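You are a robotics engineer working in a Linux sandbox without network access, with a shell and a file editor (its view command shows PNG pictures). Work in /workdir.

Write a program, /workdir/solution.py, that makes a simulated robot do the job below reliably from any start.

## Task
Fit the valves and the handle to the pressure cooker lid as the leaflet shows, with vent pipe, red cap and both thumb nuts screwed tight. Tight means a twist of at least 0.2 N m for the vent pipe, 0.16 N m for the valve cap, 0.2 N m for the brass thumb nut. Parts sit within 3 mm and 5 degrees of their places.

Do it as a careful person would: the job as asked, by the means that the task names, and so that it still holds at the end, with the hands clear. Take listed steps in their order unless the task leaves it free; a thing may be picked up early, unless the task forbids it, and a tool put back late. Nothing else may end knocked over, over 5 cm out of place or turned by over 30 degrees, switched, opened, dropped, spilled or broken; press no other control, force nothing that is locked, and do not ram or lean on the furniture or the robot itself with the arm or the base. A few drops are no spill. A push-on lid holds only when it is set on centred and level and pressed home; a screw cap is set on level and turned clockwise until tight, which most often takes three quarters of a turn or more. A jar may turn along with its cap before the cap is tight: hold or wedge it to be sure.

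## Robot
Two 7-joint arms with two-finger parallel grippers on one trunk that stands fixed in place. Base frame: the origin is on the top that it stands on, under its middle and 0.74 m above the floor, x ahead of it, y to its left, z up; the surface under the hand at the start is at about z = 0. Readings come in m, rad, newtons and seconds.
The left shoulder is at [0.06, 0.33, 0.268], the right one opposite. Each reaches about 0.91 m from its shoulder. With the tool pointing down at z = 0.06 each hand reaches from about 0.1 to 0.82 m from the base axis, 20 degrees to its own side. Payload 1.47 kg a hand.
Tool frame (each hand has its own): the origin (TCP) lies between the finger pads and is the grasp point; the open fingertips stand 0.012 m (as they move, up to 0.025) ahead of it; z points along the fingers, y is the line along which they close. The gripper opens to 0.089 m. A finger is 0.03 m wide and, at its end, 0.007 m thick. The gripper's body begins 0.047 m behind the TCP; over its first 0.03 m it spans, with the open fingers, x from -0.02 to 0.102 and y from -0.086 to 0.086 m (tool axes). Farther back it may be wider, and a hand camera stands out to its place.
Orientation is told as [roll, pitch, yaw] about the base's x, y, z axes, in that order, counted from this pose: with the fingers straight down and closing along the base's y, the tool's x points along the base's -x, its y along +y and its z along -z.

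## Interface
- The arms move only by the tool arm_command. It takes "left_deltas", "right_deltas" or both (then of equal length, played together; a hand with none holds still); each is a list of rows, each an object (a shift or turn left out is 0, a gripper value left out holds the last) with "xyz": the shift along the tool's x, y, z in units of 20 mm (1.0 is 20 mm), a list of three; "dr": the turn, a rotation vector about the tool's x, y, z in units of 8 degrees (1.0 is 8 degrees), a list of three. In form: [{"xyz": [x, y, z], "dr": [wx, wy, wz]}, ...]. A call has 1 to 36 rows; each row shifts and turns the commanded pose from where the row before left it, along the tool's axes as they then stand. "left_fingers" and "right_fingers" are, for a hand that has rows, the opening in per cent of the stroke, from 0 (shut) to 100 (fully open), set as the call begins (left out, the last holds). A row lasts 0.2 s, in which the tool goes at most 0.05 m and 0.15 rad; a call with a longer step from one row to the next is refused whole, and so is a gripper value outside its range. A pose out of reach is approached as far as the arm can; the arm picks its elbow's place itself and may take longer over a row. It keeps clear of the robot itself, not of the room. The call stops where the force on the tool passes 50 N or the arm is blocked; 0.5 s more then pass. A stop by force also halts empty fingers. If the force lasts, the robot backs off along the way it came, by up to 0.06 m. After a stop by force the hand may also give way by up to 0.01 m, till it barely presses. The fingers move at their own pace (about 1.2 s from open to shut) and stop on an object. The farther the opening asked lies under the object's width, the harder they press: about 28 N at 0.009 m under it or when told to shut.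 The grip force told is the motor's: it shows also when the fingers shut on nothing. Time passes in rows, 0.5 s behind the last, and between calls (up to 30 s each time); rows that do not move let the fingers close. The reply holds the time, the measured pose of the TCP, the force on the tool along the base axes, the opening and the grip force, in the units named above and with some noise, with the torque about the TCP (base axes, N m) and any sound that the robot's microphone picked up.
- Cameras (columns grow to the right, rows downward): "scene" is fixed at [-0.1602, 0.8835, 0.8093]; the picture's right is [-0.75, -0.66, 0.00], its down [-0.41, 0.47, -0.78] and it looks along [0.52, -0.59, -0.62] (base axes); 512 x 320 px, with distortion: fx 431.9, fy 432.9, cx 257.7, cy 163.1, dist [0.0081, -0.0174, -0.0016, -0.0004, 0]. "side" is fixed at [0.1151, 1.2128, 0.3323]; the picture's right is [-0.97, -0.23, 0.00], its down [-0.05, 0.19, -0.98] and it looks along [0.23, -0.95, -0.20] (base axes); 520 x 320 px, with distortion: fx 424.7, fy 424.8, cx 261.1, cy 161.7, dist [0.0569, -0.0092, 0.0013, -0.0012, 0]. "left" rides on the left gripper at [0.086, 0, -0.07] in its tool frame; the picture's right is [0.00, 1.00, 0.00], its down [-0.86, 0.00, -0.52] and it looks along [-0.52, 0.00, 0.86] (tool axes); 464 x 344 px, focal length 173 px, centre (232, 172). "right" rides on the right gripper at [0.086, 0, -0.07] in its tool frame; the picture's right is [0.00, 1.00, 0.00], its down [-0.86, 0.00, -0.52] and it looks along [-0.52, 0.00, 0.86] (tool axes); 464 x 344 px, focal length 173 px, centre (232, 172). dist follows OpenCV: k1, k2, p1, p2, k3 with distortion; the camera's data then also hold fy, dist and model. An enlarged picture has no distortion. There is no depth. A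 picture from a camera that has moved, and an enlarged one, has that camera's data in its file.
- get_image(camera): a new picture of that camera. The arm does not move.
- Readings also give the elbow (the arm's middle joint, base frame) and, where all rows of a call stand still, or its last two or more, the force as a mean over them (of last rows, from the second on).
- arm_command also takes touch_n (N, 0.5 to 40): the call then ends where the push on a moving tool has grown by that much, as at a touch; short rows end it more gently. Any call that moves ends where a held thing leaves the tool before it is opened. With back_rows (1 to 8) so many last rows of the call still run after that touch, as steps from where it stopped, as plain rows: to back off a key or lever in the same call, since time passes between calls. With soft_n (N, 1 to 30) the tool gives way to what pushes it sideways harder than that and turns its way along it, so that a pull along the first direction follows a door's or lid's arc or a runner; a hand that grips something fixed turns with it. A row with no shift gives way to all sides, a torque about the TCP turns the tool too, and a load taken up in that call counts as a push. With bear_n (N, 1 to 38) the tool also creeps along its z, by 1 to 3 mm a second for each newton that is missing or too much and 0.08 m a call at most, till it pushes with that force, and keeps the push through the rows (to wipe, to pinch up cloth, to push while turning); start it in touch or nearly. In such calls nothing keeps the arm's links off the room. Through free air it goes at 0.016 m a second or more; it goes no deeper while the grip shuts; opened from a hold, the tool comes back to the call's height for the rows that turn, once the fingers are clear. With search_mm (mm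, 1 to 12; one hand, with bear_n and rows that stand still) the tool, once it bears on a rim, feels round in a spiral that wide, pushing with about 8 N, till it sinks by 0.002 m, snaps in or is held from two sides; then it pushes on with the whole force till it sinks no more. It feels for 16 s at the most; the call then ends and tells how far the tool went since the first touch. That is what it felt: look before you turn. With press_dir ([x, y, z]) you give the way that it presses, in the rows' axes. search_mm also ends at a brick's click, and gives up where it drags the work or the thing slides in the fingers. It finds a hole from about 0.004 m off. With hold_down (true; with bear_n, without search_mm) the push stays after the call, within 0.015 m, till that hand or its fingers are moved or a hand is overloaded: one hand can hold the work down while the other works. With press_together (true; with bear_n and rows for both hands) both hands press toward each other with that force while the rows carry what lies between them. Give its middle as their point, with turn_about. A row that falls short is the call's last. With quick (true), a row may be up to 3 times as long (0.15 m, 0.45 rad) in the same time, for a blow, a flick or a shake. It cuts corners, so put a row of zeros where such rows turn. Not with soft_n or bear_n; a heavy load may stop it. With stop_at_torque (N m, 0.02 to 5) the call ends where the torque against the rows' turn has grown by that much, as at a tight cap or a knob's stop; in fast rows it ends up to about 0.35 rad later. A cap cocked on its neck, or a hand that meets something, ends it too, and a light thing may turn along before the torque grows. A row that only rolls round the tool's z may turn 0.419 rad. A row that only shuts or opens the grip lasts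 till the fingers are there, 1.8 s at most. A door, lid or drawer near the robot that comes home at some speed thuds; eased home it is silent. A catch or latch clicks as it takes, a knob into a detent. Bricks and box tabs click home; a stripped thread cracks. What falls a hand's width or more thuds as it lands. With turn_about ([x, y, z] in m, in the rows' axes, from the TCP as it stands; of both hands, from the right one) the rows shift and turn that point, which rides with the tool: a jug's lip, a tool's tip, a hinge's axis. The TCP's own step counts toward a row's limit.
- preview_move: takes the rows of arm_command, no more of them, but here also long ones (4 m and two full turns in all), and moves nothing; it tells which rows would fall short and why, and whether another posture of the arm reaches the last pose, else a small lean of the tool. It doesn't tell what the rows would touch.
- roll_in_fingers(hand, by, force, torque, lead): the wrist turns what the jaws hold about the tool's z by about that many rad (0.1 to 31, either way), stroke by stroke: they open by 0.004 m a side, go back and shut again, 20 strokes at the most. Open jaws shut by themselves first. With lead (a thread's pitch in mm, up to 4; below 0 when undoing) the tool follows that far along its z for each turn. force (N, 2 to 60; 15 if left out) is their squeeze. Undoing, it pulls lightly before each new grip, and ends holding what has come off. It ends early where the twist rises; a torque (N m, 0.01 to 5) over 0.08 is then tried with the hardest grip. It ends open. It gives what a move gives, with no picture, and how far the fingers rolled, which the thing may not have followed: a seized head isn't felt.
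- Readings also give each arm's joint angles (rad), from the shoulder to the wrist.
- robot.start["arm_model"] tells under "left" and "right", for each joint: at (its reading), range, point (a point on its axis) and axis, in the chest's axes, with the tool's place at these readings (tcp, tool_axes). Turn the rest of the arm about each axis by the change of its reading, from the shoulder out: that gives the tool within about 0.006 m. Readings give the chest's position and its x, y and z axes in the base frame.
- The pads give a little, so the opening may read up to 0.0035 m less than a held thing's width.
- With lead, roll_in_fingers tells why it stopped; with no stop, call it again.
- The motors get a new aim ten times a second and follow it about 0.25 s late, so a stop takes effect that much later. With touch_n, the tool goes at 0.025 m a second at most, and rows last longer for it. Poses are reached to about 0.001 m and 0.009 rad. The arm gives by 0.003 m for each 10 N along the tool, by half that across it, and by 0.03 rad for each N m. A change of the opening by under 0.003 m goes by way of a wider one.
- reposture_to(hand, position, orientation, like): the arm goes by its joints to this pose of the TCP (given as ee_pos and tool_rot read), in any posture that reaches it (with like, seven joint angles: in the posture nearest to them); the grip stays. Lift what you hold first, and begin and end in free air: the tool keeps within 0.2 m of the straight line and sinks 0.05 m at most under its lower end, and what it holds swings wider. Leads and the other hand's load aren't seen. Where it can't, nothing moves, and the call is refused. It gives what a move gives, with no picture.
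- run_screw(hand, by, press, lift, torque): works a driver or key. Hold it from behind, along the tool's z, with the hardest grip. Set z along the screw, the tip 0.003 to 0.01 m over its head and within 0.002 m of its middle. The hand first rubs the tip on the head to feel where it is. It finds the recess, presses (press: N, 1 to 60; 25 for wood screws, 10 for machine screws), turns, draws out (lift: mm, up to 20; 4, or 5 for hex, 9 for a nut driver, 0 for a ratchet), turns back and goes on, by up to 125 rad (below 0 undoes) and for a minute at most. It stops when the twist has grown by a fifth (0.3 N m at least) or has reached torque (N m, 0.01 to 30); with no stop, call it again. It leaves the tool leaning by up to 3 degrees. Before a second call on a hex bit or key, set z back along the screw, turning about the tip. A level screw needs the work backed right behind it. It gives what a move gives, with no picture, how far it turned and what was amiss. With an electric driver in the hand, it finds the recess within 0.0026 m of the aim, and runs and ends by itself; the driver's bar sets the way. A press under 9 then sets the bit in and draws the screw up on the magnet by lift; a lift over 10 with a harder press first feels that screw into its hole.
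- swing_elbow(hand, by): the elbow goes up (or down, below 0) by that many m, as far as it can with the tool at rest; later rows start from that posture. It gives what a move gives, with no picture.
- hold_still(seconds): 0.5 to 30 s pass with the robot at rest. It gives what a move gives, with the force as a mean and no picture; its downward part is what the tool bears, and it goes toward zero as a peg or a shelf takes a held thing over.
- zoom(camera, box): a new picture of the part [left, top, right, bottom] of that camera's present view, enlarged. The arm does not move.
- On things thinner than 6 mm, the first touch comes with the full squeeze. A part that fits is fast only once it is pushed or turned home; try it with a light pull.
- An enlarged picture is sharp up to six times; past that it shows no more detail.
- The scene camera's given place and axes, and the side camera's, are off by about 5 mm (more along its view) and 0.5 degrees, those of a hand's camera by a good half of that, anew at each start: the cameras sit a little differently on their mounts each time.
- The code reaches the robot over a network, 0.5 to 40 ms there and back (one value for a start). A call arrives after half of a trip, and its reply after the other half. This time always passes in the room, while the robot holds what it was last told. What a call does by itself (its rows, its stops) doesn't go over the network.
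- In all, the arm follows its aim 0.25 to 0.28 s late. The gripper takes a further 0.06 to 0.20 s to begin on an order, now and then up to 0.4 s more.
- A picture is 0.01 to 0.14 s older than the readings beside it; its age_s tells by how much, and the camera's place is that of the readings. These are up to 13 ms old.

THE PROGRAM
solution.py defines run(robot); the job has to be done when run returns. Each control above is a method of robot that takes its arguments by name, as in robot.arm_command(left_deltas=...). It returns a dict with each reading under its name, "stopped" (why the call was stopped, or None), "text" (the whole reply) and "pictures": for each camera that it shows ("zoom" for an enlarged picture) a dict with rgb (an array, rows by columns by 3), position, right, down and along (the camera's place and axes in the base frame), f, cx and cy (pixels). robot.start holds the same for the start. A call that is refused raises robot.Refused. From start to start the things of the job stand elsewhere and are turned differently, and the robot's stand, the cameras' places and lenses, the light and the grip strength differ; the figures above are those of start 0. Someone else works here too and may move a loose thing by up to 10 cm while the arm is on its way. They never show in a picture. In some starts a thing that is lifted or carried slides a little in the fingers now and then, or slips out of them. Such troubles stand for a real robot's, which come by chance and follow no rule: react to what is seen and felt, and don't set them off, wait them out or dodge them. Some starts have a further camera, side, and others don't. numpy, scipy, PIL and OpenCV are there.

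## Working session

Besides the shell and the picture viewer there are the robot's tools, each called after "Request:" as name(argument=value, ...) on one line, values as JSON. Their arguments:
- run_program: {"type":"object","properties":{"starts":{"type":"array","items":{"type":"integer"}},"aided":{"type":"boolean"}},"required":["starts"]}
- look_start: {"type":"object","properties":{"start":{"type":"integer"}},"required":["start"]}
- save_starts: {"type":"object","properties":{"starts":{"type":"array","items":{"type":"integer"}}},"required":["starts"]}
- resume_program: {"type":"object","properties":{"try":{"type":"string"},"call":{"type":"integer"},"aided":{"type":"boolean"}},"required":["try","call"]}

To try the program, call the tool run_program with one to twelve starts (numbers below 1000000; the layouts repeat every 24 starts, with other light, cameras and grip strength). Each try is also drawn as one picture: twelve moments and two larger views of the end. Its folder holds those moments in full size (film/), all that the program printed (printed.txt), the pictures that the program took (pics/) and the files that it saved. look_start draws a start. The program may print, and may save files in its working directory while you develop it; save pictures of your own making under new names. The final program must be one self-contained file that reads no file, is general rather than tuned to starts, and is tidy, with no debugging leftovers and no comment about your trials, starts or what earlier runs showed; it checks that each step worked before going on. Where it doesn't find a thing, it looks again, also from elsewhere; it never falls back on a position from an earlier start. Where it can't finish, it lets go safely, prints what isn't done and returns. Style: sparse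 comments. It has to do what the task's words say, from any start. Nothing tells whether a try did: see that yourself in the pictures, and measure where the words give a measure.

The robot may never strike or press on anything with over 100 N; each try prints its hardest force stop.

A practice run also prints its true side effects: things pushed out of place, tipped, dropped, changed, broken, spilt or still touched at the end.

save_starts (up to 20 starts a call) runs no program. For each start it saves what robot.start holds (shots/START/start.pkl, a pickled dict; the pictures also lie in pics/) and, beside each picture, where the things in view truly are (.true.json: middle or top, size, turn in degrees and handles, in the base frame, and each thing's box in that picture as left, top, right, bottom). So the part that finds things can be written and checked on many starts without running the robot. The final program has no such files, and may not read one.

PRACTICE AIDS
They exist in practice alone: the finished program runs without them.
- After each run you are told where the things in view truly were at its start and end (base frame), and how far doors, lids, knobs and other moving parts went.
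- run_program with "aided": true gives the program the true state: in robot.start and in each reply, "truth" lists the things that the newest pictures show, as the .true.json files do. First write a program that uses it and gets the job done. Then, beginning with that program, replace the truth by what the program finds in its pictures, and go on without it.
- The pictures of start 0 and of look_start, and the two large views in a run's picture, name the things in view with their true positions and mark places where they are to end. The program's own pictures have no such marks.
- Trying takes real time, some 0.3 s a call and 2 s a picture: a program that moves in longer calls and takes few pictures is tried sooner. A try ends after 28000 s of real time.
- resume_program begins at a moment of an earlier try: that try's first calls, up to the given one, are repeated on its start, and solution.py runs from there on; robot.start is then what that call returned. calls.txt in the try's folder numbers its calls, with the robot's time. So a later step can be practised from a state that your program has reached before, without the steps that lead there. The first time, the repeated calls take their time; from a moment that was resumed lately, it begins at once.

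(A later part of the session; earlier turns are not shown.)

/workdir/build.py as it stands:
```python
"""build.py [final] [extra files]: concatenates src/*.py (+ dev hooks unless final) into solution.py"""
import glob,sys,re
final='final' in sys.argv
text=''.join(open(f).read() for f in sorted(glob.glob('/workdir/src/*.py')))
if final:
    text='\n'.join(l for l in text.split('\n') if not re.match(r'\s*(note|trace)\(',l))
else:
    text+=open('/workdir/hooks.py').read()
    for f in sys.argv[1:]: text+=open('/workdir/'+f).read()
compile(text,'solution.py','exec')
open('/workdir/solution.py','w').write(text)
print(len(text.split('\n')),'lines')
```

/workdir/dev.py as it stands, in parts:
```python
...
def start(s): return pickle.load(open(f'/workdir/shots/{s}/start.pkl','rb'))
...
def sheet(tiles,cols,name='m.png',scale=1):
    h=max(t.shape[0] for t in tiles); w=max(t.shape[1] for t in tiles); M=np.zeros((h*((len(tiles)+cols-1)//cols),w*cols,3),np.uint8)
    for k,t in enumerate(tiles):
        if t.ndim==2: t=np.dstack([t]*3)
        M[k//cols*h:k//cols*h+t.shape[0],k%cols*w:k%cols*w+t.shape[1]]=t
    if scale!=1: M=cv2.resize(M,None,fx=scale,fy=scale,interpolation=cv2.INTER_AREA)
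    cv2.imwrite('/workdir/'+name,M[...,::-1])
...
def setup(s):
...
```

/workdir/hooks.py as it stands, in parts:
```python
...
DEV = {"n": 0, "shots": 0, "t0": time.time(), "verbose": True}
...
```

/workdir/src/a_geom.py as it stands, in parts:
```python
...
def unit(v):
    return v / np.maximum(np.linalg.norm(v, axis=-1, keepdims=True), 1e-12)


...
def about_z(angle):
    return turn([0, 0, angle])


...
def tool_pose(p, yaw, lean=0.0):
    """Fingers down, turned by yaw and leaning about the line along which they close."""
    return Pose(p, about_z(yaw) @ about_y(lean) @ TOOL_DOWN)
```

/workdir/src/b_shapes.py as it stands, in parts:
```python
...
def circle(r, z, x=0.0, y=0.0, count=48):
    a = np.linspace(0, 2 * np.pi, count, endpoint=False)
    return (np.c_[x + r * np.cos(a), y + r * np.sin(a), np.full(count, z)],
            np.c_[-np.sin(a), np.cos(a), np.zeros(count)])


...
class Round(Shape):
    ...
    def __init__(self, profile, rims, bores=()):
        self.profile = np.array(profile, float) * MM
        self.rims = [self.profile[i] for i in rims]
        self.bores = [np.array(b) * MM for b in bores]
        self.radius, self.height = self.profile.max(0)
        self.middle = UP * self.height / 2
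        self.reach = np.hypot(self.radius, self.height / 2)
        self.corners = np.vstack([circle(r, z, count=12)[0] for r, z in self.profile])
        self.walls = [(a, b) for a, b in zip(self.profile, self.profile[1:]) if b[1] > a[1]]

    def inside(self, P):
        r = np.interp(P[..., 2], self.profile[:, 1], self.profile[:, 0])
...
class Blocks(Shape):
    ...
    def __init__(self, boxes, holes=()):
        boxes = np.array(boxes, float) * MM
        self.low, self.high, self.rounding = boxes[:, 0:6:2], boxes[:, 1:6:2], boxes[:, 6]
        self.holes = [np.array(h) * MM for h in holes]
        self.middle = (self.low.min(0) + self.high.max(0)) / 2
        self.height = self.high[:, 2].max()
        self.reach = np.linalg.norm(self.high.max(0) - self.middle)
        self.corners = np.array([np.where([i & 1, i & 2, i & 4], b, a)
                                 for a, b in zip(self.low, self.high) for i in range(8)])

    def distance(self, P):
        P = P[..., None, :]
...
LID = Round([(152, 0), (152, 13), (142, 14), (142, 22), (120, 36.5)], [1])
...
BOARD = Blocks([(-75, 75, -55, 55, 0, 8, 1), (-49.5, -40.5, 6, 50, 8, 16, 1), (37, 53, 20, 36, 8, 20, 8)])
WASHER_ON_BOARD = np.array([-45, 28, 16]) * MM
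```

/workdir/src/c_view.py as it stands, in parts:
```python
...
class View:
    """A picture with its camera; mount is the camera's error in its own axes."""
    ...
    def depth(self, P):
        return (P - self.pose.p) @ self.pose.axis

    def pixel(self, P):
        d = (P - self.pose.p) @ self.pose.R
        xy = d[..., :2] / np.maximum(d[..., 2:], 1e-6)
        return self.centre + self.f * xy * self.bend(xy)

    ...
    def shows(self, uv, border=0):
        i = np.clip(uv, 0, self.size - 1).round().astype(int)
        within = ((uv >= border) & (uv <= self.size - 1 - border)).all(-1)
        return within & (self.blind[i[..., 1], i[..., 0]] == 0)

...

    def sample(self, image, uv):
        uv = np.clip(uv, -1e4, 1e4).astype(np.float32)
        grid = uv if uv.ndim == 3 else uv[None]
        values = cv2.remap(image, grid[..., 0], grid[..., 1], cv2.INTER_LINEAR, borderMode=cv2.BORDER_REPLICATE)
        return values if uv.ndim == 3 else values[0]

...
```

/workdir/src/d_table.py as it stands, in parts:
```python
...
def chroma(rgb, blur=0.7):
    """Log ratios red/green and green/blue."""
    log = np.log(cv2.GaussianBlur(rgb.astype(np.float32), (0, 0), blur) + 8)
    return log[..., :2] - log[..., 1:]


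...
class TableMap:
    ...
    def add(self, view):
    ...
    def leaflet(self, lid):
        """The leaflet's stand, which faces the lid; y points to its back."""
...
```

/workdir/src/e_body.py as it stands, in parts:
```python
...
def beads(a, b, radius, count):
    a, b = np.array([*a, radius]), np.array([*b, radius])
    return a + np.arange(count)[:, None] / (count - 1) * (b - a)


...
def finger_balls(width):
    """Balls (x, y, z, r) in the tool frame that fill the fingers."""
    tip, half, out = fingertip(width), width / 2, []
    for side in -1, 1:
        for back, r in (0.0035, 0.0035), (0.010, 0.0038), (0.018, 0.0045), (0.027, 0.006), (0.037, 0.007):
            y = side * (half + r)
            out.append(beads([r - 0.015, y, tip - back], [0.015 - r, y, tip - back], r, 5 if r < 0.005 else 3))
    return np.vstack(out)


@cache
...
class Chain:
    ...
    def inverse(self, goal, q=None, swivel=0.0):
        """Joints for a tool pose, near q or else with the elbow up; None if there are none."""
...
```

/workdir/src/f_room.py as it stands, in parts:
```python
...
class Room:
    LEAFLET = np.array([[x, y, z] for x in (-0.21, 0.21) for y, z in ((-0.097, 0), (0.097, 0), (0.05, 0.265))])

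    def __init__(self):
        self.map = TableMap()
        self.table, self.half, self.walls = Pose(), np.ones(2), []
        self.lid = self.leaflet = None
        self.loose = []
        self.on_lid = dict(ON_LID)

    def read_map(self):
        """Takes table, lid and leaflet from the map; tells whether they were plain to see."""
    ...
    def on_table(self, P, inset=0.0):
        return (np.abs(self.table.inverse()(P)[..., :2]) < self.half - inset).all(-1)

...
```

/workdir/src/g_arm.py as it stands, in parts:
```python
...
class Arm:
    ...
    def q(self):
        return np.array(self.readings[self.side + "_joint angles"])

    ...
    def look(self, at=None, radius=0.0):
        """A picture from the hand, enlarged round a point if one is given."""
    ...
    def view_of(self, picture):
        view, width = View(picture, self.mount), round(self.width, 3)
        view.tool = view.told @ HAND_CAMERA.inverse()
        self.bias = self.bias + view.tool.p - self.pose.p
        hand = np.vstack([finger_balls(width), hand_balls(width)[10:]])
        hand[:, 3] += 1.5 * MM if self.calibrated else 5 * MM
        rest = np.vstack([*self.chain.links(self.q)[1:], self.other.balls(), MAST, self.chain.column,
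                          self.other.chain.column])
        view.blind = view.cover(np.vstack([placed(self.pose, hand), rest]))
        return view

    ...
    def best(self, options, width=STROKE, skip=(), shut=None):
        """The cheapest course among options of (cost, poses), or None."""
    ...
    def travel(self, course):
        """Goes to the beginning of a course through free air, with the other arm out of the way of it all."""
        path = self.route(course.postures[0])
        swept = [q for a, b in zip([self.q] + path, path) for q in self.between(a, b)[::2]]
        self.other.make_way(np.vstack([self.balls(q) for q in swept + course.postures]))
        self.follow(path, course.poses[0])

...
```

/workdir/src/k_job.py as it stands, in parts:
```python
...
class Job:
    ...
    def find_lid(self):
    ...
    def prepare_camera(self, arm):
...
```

View /workdir/m.png

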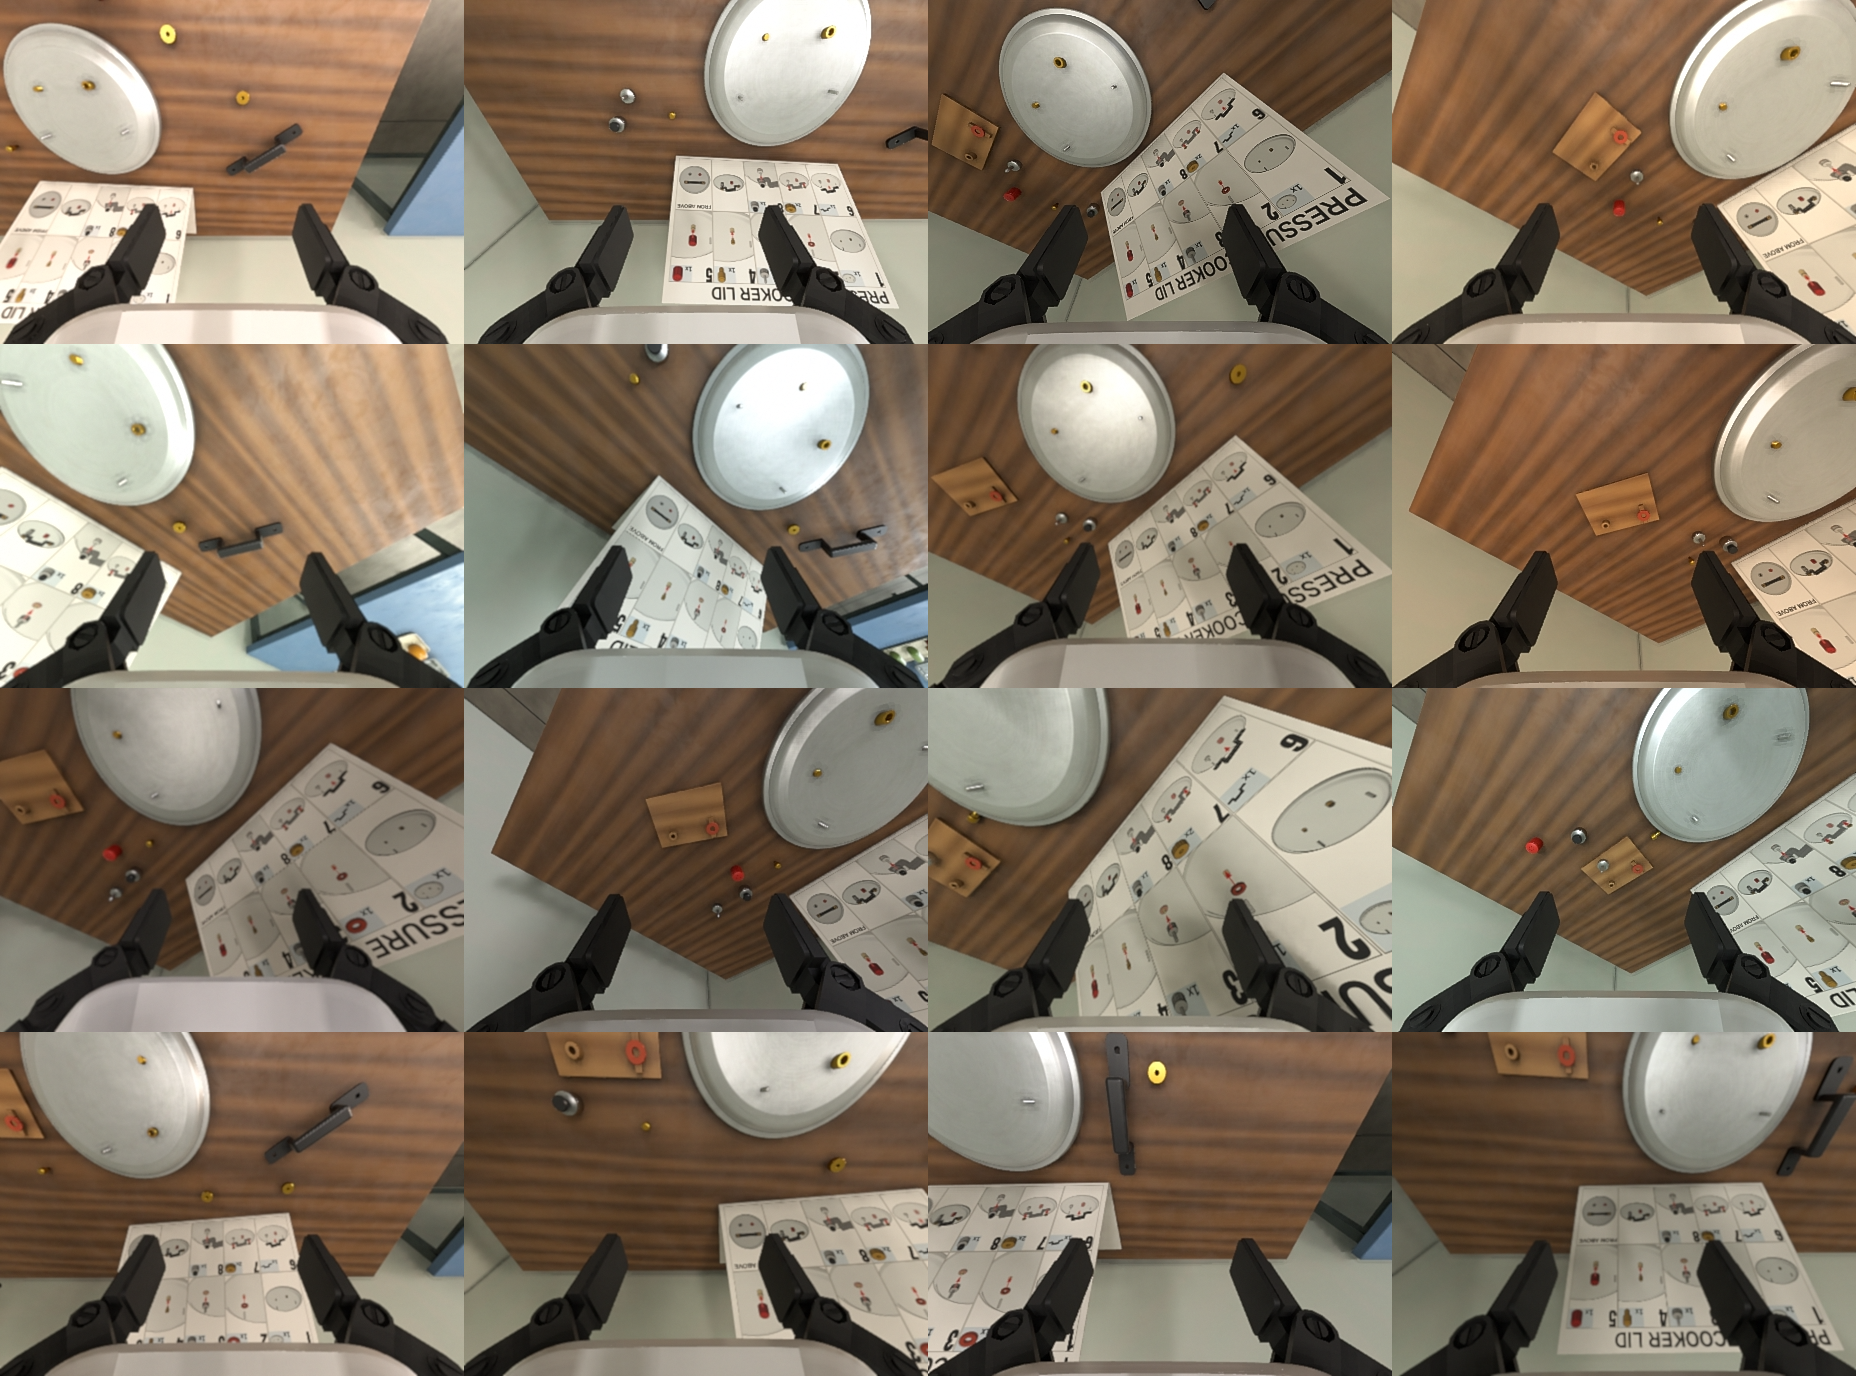

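```bash
cd /workdir; python3 - <<'E'
p='src/b_shapes.py'; t=open(p).read()
t=t.replace('''        self.walls = [(a, b) for a, b in zip(self.profile, self.profile[1:]) if b[1] > a[1]]
''','''        self.walls = [(a, b) for a, b in zip(self.profile, self.profile[1:]) if b[1] > a[1]]
        self.pieces = [np.vstack([circle(*a)[0], circle(*b)[0]]) for a, b in self.walls]
''')
t=t.replace('''                                 for a, b in zip(self.low, self.high) for i in range(8)])
''','''                                 for a, b in zip(self.low, self.high) for i in range(8)])
        self.pieces = self.corners.reshape(-1, 8, 3)
''')
open(p,'w').write(t)
p='src/c_view.py'; t=open(p).read()
t=t.replace('''    def sample(self, image, uv):''','''    def silhouette(self, shape, pose):
        mask = np.zeros_like(self.blind)
        for piece in shape.pieces:
            points = pose(piece)
            points = points[self.depth(points) > 0.01]
            if len(points) > 2:
                hull = cv2.convexHull(np.clip(self.pixel(points), -1e4, 1e4).round().astype(np.int32))
                cv2.fillConvexPoly(mask, hull, 1)
        return mask

    def sample(self, image, uv):''')
open(p,'w').write(t)
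p='src/e_body.py'; t=open(p).read()
t=t.replace('''            out.append(beads([r - 0.015, y, tip - back], [0.015 - r, y, tip - back], r, 5 if r < 0.005 else 3))
''','''            out.append(beads([r - 0.015, y, tip - back], [0.015 - r, y, tip - back], r, 5 if r < 0.005 else 3))
        for y in side * (half + 0.001), side * (half + 0.006):
            out.append(beads([-0.014, y, tip - 0.001], [0.014, y, tip - 0.001], 0.001, 7))
''')
open(p,'w').write(t)
E
cat > src/j_find.py <<'E'


# ---------------------------------------------------------------- finding loose things

COLOUR = {"washer": "red", "cap": "red", "nut": "brass", "plunger": "brass",
          "vent pipe": "plain", "weight": "plain", "handle": "plain"}
Spot = namedtuple("Spot", "colour middle radius")


def disc(radius):
    size = 2 * max(1, round(radius)) + 1
    return cv2.getStructuringElement(cv2.MORPH_ELLIPSE, (size, size))


def grown(mask, radius):
    return cv2.distanceTransform((mask == 0).astype(np.uint8), cv2.DIST_L2, 3) <= radius


def opened(mask, radius):
    return grown(~grown(mask == 0, radius), radius)


def colours(view, room):
    """Masks of the pixels of each colour, and of the lid."""
    c, lid = chroma(view.rgb), view.silhouette(LID, room.lid) > 0
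    scale = view.f[0] / max(view.pose.p[2], 0.05)
    inner = ~grown(~lid, 0.006 * scale)
    red, yellow = np.moveaxis(c - np.where(inner[..., None], view.grey + 0.1, view.wood), -1, 0)
    plain = c[..., 0] < 0.55 * view.wood[0] + 0.45 * view.grey[0]
    light = view.smooth[..., 1]
    step = max(1, int(0.004 * scale))
    around = cv2.medianBlur(np.clip(light[::step, ::step] * 45, 0, 255).astype(np.uint8), 15) / 45
    dark = light < cv2.resize(around, tuple(view.size)) - 0.45
    masks = {"red": red > 0.22, "brass": (yellow > 0.36) & (red < 0.12)}
    masks["plain"] = np.where(grown(lid, 0.003 * scale), dark & inner & (red < 0.1) & (yellow < 0.2), plain)
    return masks, lid


class Search:
    """Which parts of the table have been looked over, and what stood out there."""
    CELL = 0.0025

    def __init__(self, room):
        self.room = room
        x, y = np.meshgrid(np.arange(-0.35, 1.05, self.CELL), np.arange(-1.1, 1.1, self.CELL), indexing="ij")
        self.points = np.dstack([x, y, np.full_like(x, 0.012)])
        self.points[np.linalg.norm((self.points - room.lid.p)[..., :2], axis=2) < 0.135, 2] += LID.height
        self.seen = np.zeros(x.shape)

    def spots(self, view):
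        room, cells = self.room, 1 / self.CELL
        ray = self.points - view.pose.p
        distance = np.linalg.norm(ray, axis=2)
        uv = view.pixel(self.points)
        shown = view.shows(uv, 2) & (ray[..., 2] < -0.5 * distance) & (view.depth(self.points) > 0.4 * distance)
        masks, lid = colours(view, room)
        known = np.zeros_like(lid)
        for shape, pose in room.on_lid.values():
            known |= view.silhouette(shape, room.lid @ pose) > 0

        def mapped(mask):
            return (view.sample(mask.astype(np.uint8), uv) > 0) & shown

        lid, known = mapped(lid), grown(mapped(known), 0.006 * cells)
        masks = {colour: mapped(mask) for colour, mask in masks.items()}
        bulky = opened(masks["plain"] | ~shown | lid, 0.026 * cells) & ~lid
        wood = shown & ~lid & ~np.any(list(masks.values()), axis=0)
        free = shown & ~grown(bulky, 0.004 * cells) & ~known & room.on_table(self.points, -0.01)
        self.seen = np.maximum(self.seen, ~grown(~free, 0.008 * cells) * np.clip(0.45 / distance, 0, 1) ** 2)
        found = []
        for colour, mask in masks.items():
            mask = opened(mask & free, 1.5) if colour == "plain" else mask & free
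            count, labels = cv2.connectedComponents(grown(mask, 0.004 * cells).astype(np.uint8))
            for k in range(1, count):
                points = self.points[mask & (labels == k)]
                ring = grown(labels == k, 0.008 * cells) & (labels != k)
                if len(points) >= 5 and (wood | lid)[ring].mean() > 0.45:
                    middle = (points.min(0) + points.max(0)) / 2
                    found.append(Spot(colour, middle, np.linalg.norm(points - middle, axis=1).max()))
        return found
E
cat > t.py <<'E'
exec(open('/workdir/dev.py').read())
tiles=[]; 
for s in range(int(sys.argv[1]),int(sys.argv[2])):
    room,arms=setup(s); st=start(s)
    for arm in arms:
        v=arm.view_of(st['pictures'][arm.side]); v.wood,v.grey=arm.wood,arm.grey
        S=Search(room); t0=time.time(); sp=S.spots(v); dt=time.time()-t0
        im=v.rgb.copy(); hit=set(); false=[]
        for p in sp:
            u=v.pixel(p.middle)
            m=[t for t in room.loose if COLOUR.get(t.kind)==p.colour and np.linalg.norm(v.pixel(t.middle)-u)<(p.radius+0.01)*173/v.depth(p.middle)]
            hit|=set(m)
            if not m: false.append((p.colour,round(p.radius,3)))
            cv2.circle(im,tuple(u.round().astype(int)),int((p.radius+0.006)*173/v.depth(p.middle)),{'red':(255,0,0),'brass':(255,255,0),'plain':(0,255,255)}[p.colour],1 if m else 2)
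        miss=[]
        for t in room.loose:
            i=np.unravel_index(np.linalg.norm((S.points-t.middle)[...,:2],axis=2).argmin(),S.seen.shape)
            if t.kind!='board' and t not in hit and S.seen[i]>0.3: miss.append((t.kind,round(S.seen[i],2)))
        print(s,arm.side,arm.wood,arm.grey,len(sp),'false',false,'miss',miss,round(dt,1))
        tiles.append(im)
sheet(tiles[:16],4)
E
python3 t.py 0 24
```

```text
0 left [0.311 0.29 ] [0.046 0.093] 5 false [('plain', np.float64(0.013))] miss [] 0.4
0 right [0.288 0.311] [0.022 0.079] 4 false [('plain', np.float64(0.029))] miss [] 0.4
1 left [0.25  0.309] [-0.     0.069] 6 false [('red', np.float64(0.005)), ('plain', np.float64(0.004))] miss [] 0.4
1 right [0.237 0.309] [-0.02   0.091] 5 false [] miss [] 0.3
2 left [0.285 0.341] [0.02  0.112] 6 false [('brass', np.float64(0.007))] miss [] 0.4
2 right [0.294 0.34 ] [0.022 0.114] 6 false [('red', np.float64(0.007))] miss [] 0.4
3 left [0.293 0.35 ] [0.029 0.115] 11 false [('red', np.float64(0.005)), ('brass', np.float64(0.006)), ('plain', np.float64(0.004)), ('plain', np.float64(0.109)), ('plain', np.float64(0.028)), ('plain', np.float64(0.037)), ('plain', np.float64(0.008))] miss [] 0.5
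3 right [0.337 0.388] [0.063 0.147] 5 false [('plain', np.float64(0.05))] miss [] 0.4
4 left [0.208 0.292] [-0.048  0.06 ] 9 false [('red', np.float64(0.008)), ('brass', np.float64(0.008)), ('plain', np.float64(0.096)), ('plain', np.float64(0.08)), ('plain', np.float64(0.028))] miss [('plunger', np.float64(0.48))] 0.5
4 right [0.223 0.284] [-0.034  0.06 ] 5 false [] miss [] 0.4
5 left [0.202 0.247] [-0.007  0.089] 3 false [('plain', np.float64(0.014))] miss [] 0.4
5 right [0.197 0.238] [-0.043  0.044] 8 false [('brass', np.float64(0.004)), ('plain', np.float64(0.004)), ('plain', np.float64(0.012)), ('plain', np.float64(0.03))] miss [] 0.4
6 left [0.344 0.434] [0.08  0.183] 8 false [('brass', np.float64(0.006)), ('plain', np.float64(0.026)), ('plain', np.float64(0.026))] miss [] 0.4
6 right [0.315 0.393] [0.036 0.163] 5 false [] miss [] 0.4
7 left [0.265 0.316] [0.016 0.08 ] 5 false [('red', np.float64(0.005)), ('plain', np.float64(0.025))] miss [] 0.4
7 right [0.247 0.331] [-0.018  0.106] 5 false [] miss [] 0.4
8 left [0.268 0.297] [0.017 0.06 ] 5 false [('plain', np.float64(0.029))] miss [] 0.4
8 right [0.252 0.284] [-0.015  0.076] 7 false [('red', np.float64(0.007)), ('plain', np.float64(0.027))] miss [] 0.4
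9 left [0.31  0.368] [0.046 0.127] 7 false [('brass', np.float64(0.006)), ('plain', np.float64(0.029))] miss [] 0.4
9 right [0.379 0.411] [0.095 0.2  ] 2 false [] miss [] 0.3
10 left [0.277 0.366] [0.008 0.131] 5 false [('brass', np.float64(0.005))] miss [] 0.4
10 right [0.276 0.359] [0.021 0.127] 7 false [] miss [] 0.4
11 left [0.298 0.337] [0.028 0.106] 8 false [('brass', np.float64(0.005)), ('plain', np.float64(0.028))] miss [] 0.3
11 right [0.293 0.326] [0.02  0.106] 2 false [] miss [] 0.3
12 left [0.279 0.332] [0.008 0.094] 4 false [('plain', np.float64(0.03))] miss [] 0.3
12 right [0.309 0.351] [0.033 0.119] 6 false [('plain', np.float64(0.004))] miss [] 0.3
13 left [0.31  0.337] [0.051 0.092] 6 false [('plain', np.float64(0.029))] miss [] 0.4
13 right [0.289 0.315] [0.007 0.072] 5 false [] miss [] 0.3
14 left [0.282 0.343] [0.022 0.104] 7 false [('plain', np.float64(0.027)), ('plain', np.float64(0.004))] miss [] 0.3
14 right [0.251 0.309] [-0.018  0.076] 5 false [] miss [] 0.3
15 left [0.259 0.288] [0.004 0.053] 5 false [] miss [] 0.4
15 right [0.29  0.282] [0.033 0.089] 6 false [] miss [] 0.3
16 left [0.282 0.342] [0.018 0.113] 10 false [('brass', np.float64(0.006)), ('brass', np.float64(0.007)), ('brass', np.float64(0.007)), ('plain', np.float64(0.047)), ('plain', np.float64(0.006)), ('plain', np.float64(0.027))] miss [] 0.4
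16 right [0.267 0.323] [0.004 0.099] 8 false [('red', np.float64(0.008)), ('plain', np.float64(0.005))] miss [('plunger', np.float64(1.0))] 0.3
17 left [0.266 0.339] [0.025 0.102] 4 false [('plain', np.float64(0.009)), ('plain', np.float64(0.005))] miss [] 0.3
17 right [0.221 0.301] [-0.043  0.07 ] 5 false [] miss [] 0.4
18 left [0.248 0.321] [-0.015  0.087] 6 false [('red', np.float64(0.005)), ('plain', np.float64(0.028))] miss [] 0.3
18 right [0.275 0.332] [0.004 0.11 ] 5 false [('plain', np.float64(0.004))] miss [] 0.3
19 left [0.296 0.298] [0.044 0.09 ] 4 false [('plain', np.float64(0.014))] miss [] 0.3
19 right [0.287 0.338] [0.023 0.102] 5 false [('plain', np.float64(0.007)), ('plain', np.float64(0.03))] miss [] 0.3
20 left [0.299 0.304] [0.054 0.099] 6 false [('brass', np.float64(0.01))] miss [] 0.4
20 right [0.293 0.34 ] [0.045 0.106] 4 false [] miss [] 0.3
21 left [0.292 0.405] [0.034 0.169] 6 false [('red', np.float64(0.006)), ('plain', np.float64(0.029))] miss [] 0.4
21 right [0.309 0.385] [0.046 0.134] 5 false [] miss [] 0.3
22 left [0.277 0.27 ] [0.019 0.087] 3 false [('plain', np.float64(0.014))] miss [] 0.3
22 right [0.279 0.336] [0.018 0.101] 4 false [('plain', np.float64(0.05)), ('plain', np.float64(0.043))] miss [] 0.3
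23 left [0.322 0.348] [0.048 0.106] 6 false [('brass', np.float64(0.007)), ('plain', np.float64(0.029))] miss [] 0.3
23 right [0.297 0.323] [0.01  0.101] 3 false [] miss [] 0.3
```

View /workdir/m.png

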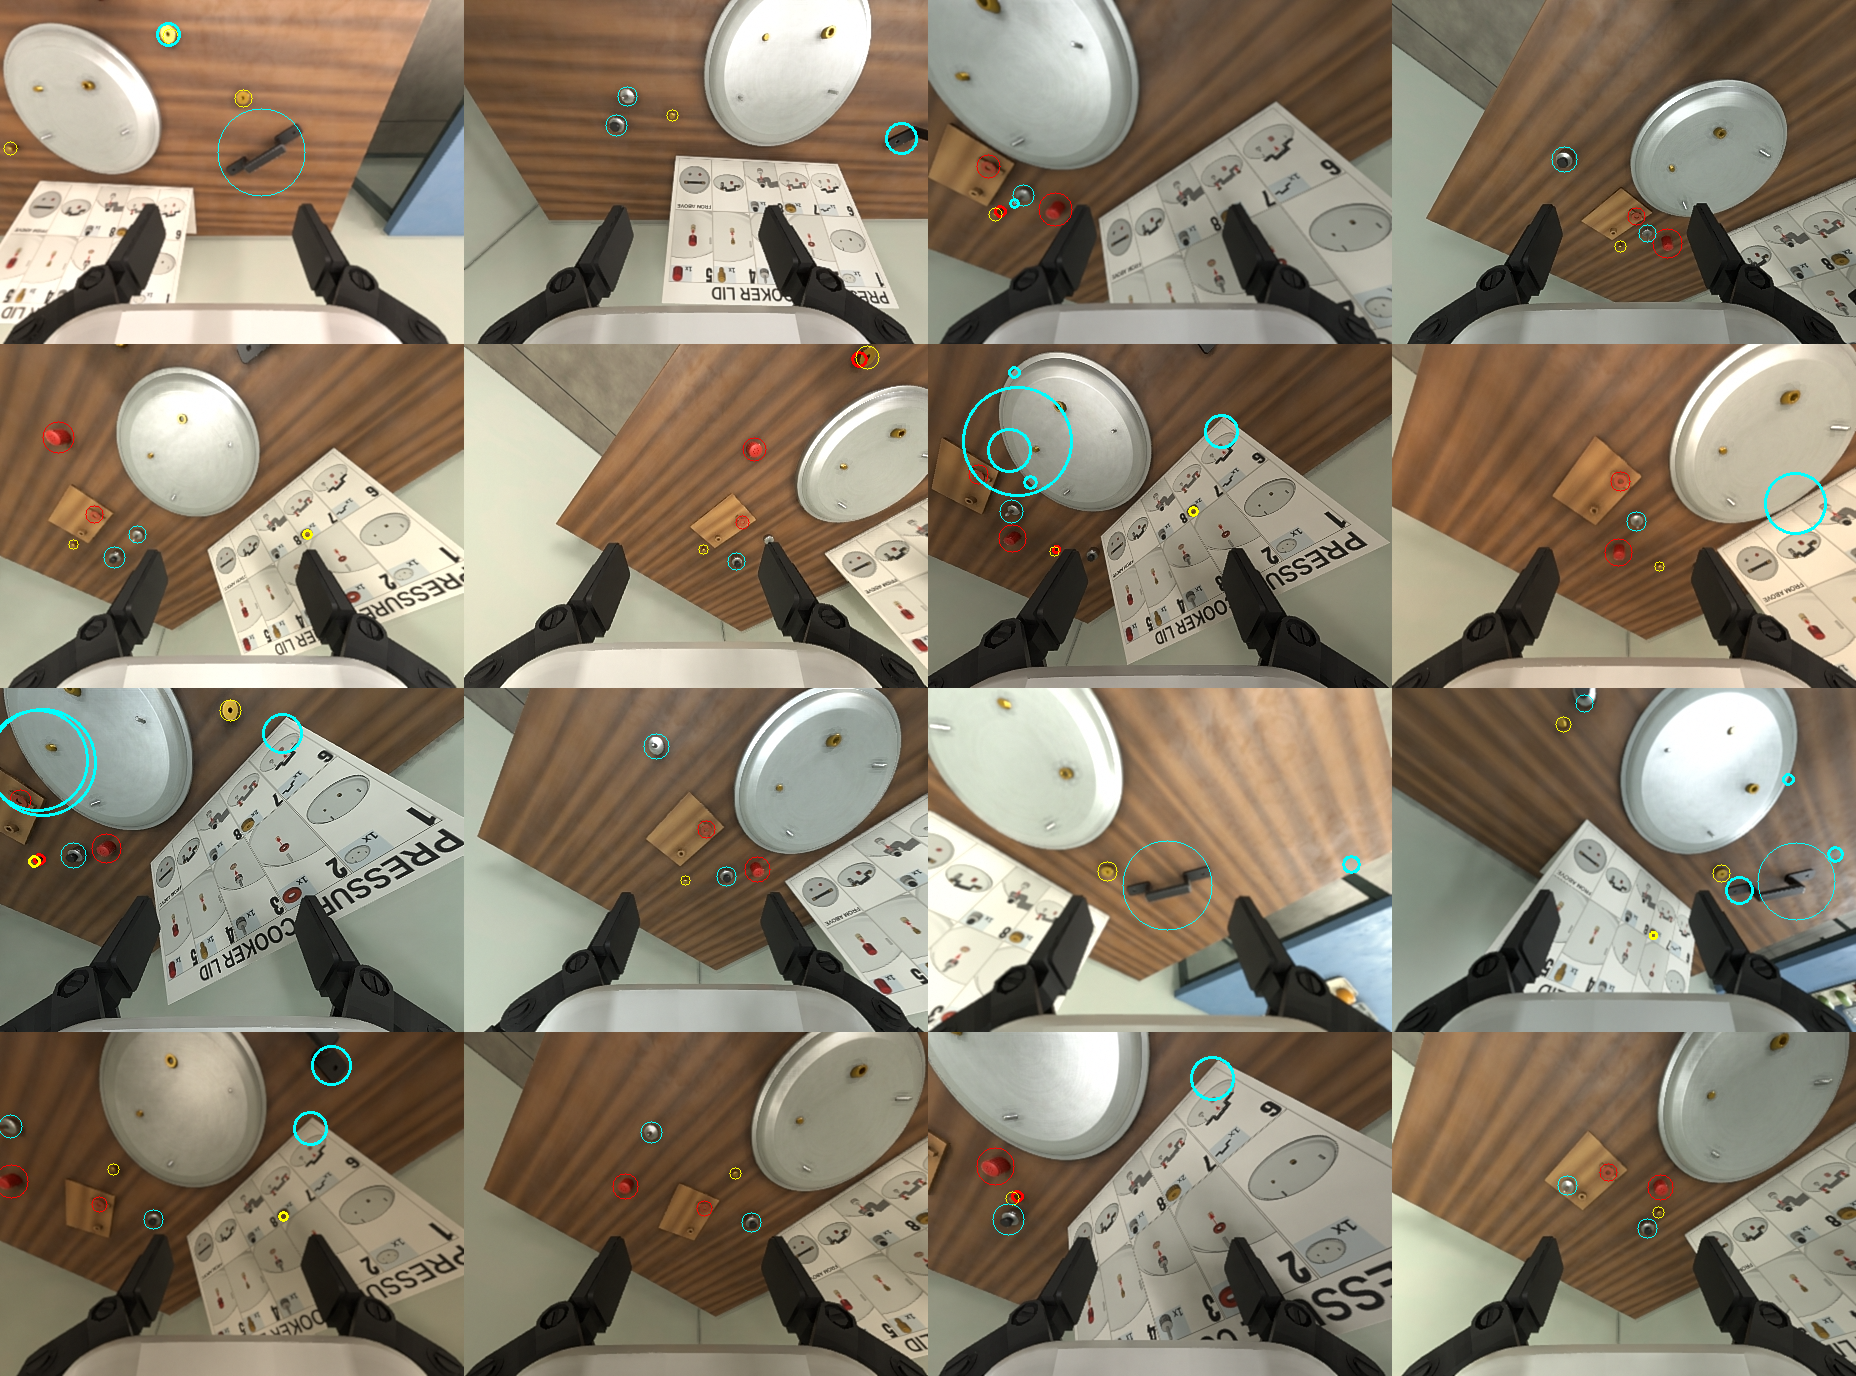

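```bash
cd /workdir; python3 - <<'E'
p='src/d_table.py'; t=open(p).read()
t=t.replace("(0, 0), blur) + 8)","(0, 0), blur) + 4)")
open(p,'w').write(t)
p='src/f_room.py'; t=open(p).read()
t=t.replace('''    LEAFLET = np.array([[x, y, z] for x in (-0.21, 0.21) for y, z in ((-0.097, 0), (0.097, 0), (0.05, 0.265))])

''','')
open(p,'w').write(t)
p='src/b_shapes.py'; t=open(p).read()
t=t.replace('''WASHER_ON_BOARD =''','''LEAFLET = np.array([[x, y, z] for x in (-210, 210) for y, z in ((-97, 0), (97, 0), (50, 265))]) * MM
WASHER_ON_BOARD =''')
open(p,'w').write(t)
p='src/c_view.py'; t=open(p).read()
t=t.replace('''    def silhouette(self, shape, pose):
        mask = np.zeros_like(self.blind)
        for piece in shape.pieces:''','''    def silhouette(self, pieces, pose):
        mask = np.zeros_like(self.blind)
        for piece in pieces:''')
t=t.replace('''                cv2.fillConvexPoly(mask, hull, 1)
        return mask
''','''                cv2.fillConvexPoly(mask, hull, 1)
        return mask > 0
''')
open(p,'w').write(t)
p='src/g_arm.py'; t=open(p).read()
t=t.replace('''        view.tool = view.told @ HAND_CAMERA.inverse()
''','''        view.tool, view.wood, view.grey = view.told @ HAND_CAMERA.inverse(), self.wood, self.grey
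''')
open(p,'w').write(t)
p='src/j_find.py'; t=open(p).read()
t=t.replace("view.silhouette(LID, room.lid) > 0","view.silhouette(LID.pieces, room.lid)")
t=t.replace("view.silhouette(shape, room.lid @ pose) > 0","view.silhouette(shape.pieces, room.lid @ pose)")
t=t.replace('''        known = np.zeros_like(lid)
''','''        known = view.silhouette([LEAFLET], room.leaflet)
''')
t=t.replace('''        self.seen = np.zeros(x.shape)
''','''        self.seen = np.zeros(x.shape)
        self.coarse = self.points[::8, ::8].reshape(-1, 3)
        away = np.linalg.norm((self.coarse - near)[:, :2], axis=1)
        self.weight = (0.05 + (away < radius) + np.exp(-away / radius)) * room.on_table(self.coarse)
        self.weight *= (np.abs(room.leaflet.inverse()(self.coarse)[:, :2]) > [0.21, 0.1]).any(1)

    def prospect(self, camera, balls):
        """How much a camera would add to what has been seen of each place."""
        x, y, z = camera.inverse()(self.coarse).T
        ray = self.coarse - camera.p
        distance = np.linalg.norm(ray, axis=1)
        gain = self.weight * np.maximum(0, np.clip(0.45 / distance, 0, 1) ** 2 - 1.3 * self.seen[::8, ::8].ravel())
        gain *= (np.abs(x) < 1.2 * z) & (y > -0.9 * z) & (y < 0.1 * z) & (ray[:, 2] < -0.55 * distance)
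        some, centres = gain > 0, balls[:, :3] - camera.p
        along = np.clip(unit(ray[some]) @ centres.T, 0, distance[some, None])
        gain[some] *= ((centres ** 2).sum(1) - along ** 2 > (balls[:, 3] + 0.01) ** 2).all(1)
        return gain

    def next_course(self, arms):
        """The way to the most telling wide view, or None if little is left to see."""
        rated = []
        for arm in arms:
            balls = np.vstack([MAST[:16], arm.chain.column, arm.other.chain.column, arm.other.balls()[::2]])
            for azimuth in np.radians(np.arange(-120, 121, 20)):
                for radius in 0.22, 0.34, 0.46, 0.58:
                    spot = arm.chain.shoulder * [1, 1, 0] + about_z(azimuth) @ [radius, 0, 0.24]
                    for yaw in azimuth + np.radians([60, 100, 140, 180, 220, 260, 300]):
                        pose = tool_pose(spot, yaw)
                        gain = self.prospect(pose @ HAND_CAMERA, balls)
                        rated.append((gain.sum() / (2 + np.linalg.norm(arm.pose.p - spot)), arm, pose, gain))
        for merit, arm, pose, gain in sorted(rated, key=lambda r: -r[0]):
            course = merit > 0.1 and arm.best([(0, [pose])], arm.width)
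            if course:
                self.weight[gain > 0] *= 0.4
                return course
        return None
''')
t=t.replace("def __init__(self, room):\n        self.room = room\n        x, y","def __init__(self, room, near, radius):\n        self.room = room\n        x, y")
open(p,'w').write(t)
E
sed -i 's/S=Search(room)/S=Search(room,room.lid.p,0.48)/' t.py; python3 t.py 0 24 | sed 's/np.float64//g' | grep -v 'false \[\] miss \[\]' | cut -c1-250
cat > x3.py <<'E'


def run(robot):
    job=Job(robot); room=job.room; DATA=[]
    def keep(tag,v,**k): DATA.append(dict(tag=tag,rgb=v.rgb,told=(v.told.p,v.told.R),pose=(v.pose.p,v.pose.R),f=v.f,centre=v.centre,blind=v.blind,wood=v.wood,grey=v.grey,**k))
    try:
        for cam in ('scene','left','right'): room.map.add(View(robot.start['pictures'][cam]))
        print('map',room.read_map())
        job.find_lid()
        for arm in job.arms:
            try: job.prepare_camera(arm)
            except Failed as e: print('FAILED',arm.side,e)
        S=Search(room,room.lid.p,0.48); done=[]
        for k in range(6):
            t0=time.time(); c=S.next_course(job.arms)
            if not c: break
            print('view',k,c.arm.side,c.poses[0].p,time.time()-t0, 'left', (S.weight*(S.seen[::8,::8].ravel()<0.4)).sum())
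            arm=c.arm; arm.travel(c); v=arm.look(); keep('wide',v)
            for p in S.spots(v):
                if any(np.linalg.norm(p.middle-q.middle)<0.015 and p.radius<q.radius+0.01 for q in done): continue
                done.append(p); keep('zoom',arm.look(p.middle,p.radius+0.025),spot=tuple(p))
                if p.colour=='red' and p.radius>0.008: keep('board',arm.look(p.middle,0.15),spot=tuple(p))
    except Exception:
        traceback.print_exc(file=__import__('sys').stdout)
    pickle.dump(dict(views=DATA,lid=(room.lid.p,room.lid.R)),open('data.pkl','wb'))
    print('real',time.time()-DEV['t0'])
E
python3 build.py x3.py
```

```text
0 left [0.32  0.302] [0.047 0.096] 6 false [('red', (0.004)), ('plain', (0.015))] miss [] 0.5
0 right [0.299 0.327] [0.022 0.082] 4 false [('plain', (0.03))] miss [] 0.4
1 left [0.262 0.329] [-0.     0.071] 6 false [('red', (0.008)), ('plain', (0.004))] miss [] 0.4
2 right [0.305 0.356] [0.023 0.117] 6 false [('red', (0.007))] miss [] 0.5
3 left [0.309 0.377] [0.031 0.119] 11 false [('red', (0.008)), ('brass', (0.015)), ('plain', (0.004)), ('plain', (0.109)), ('plain', (0.019)), ('plain', (0.037)), ('plain', (0.008))] miss [] 0.5
4 left [0.219 0.313] [-0.051  0.062] 8 false [('red', (0.009)), ('brass', (0.008)), ('plain', (0.096)), ('plain', (0.08))] miss [('plunger', (0.48))] 0.5
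5 left [0.206 0.255] [-0.008  0.091] 3 false [('plain', (0.014))] miss [] 0.5
5 right [0.206 0.252] [-0.045  0.045] 8 false [('plain', (0.004)), ('plain', (0.007)), ('plain', (0.012)), ('plain', (0.03))] miss [] 0.4
6 left [0.363 0.472] [0.084 0.19 ] 6 false [('plain', (0.027))] miss [] 0.5
7 left [0.277 0.337] [0.017 0.082] 4 false [('red', (0.007))] miss [] 0.4
8 left [0.281 0.318] [0.017 0.062] 5 false [('brass', (0.004))] miss [] 0.4
8 right [0.264 0.303] [-0.016  0.081] 6 false [('red', (0.011))] miss [] 0.4
11 right [0.304 0.344] [0.021 0.11 ] 3 false [('red', (0.004))] miss [] 0.4
14 left [0.297 0.371] [0.023 0.108] 7 false [('red', (0.008)), ('plain', (0.004))] miss [] 0.5
15 left [0.27  0.305] [0.004 0.054] 6 false [('red', (0.004))] miss [] 0.5
15 right [0.304 0.3  ] [0.035 0.092] 7 false [('red', (0.003))] miss [] 0.4
16 left [0.295 0.365] [0.019 0.117] 8 false [('brass', (0.012)), ('brass', (0.017)), ('plain', (0.047)), ('plain', (0.006))] miss [] 0.5
16 right [0.278 0.34 ] [0.004 0.102] 8 false [('red', (0.01)), ('plain', (0.005))] miss [('plunger', (1.0))] 0.4
17 left [0.278 0.362] [0.025 0.105] 4 false [('plain', (0.009)), ('plain', (0.005))] miss [] 0.4
18 left [0.26  0.343] [-0.016  0.09 ] 6 false [('red', (0.005)), ('brass', (0.006))] miss [] 0.4
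18 right [0.287 0.352] [0.005 0.115] 5 false [('plain', (0.004))] miss [] 0.4
19 left [0.309 0.315] [0.046 0.093] 4 false [('plain', (0.014))] miss [] 0.4
19 right [0.299 0.357] [0.024 0.105] 5 false [('plain', (0.007)), ('plain', (0.029))] miss [] 0.4
20 left [0.312 0.321] [0.056 0.102] 6 false [('red', (0.005))] miss [] 0.4
21 left [0.31  0.441] [0.036 0.178] 7 false [('red', (0.007)), ('brass', (0.024)), ('brass', (0.005))] miss [] 0.5
22 left [0.288 0.285] [0.02  0.091] 3 false [('plain', (0.013))] miss [] 0.4
22 right [0.294 0.362] [0.02  0.106] 6 false [('plain', (0.05)), ('plain', (0.043)), ('plain', (0.009)), ('plain', (0.03))] miss [] 0.4
23 left [0.337 0.371] [0.05 0.11] 6 false [('red', (0.004)), ('plain', (0.029))] miss [] 0.4
1409 lines
```

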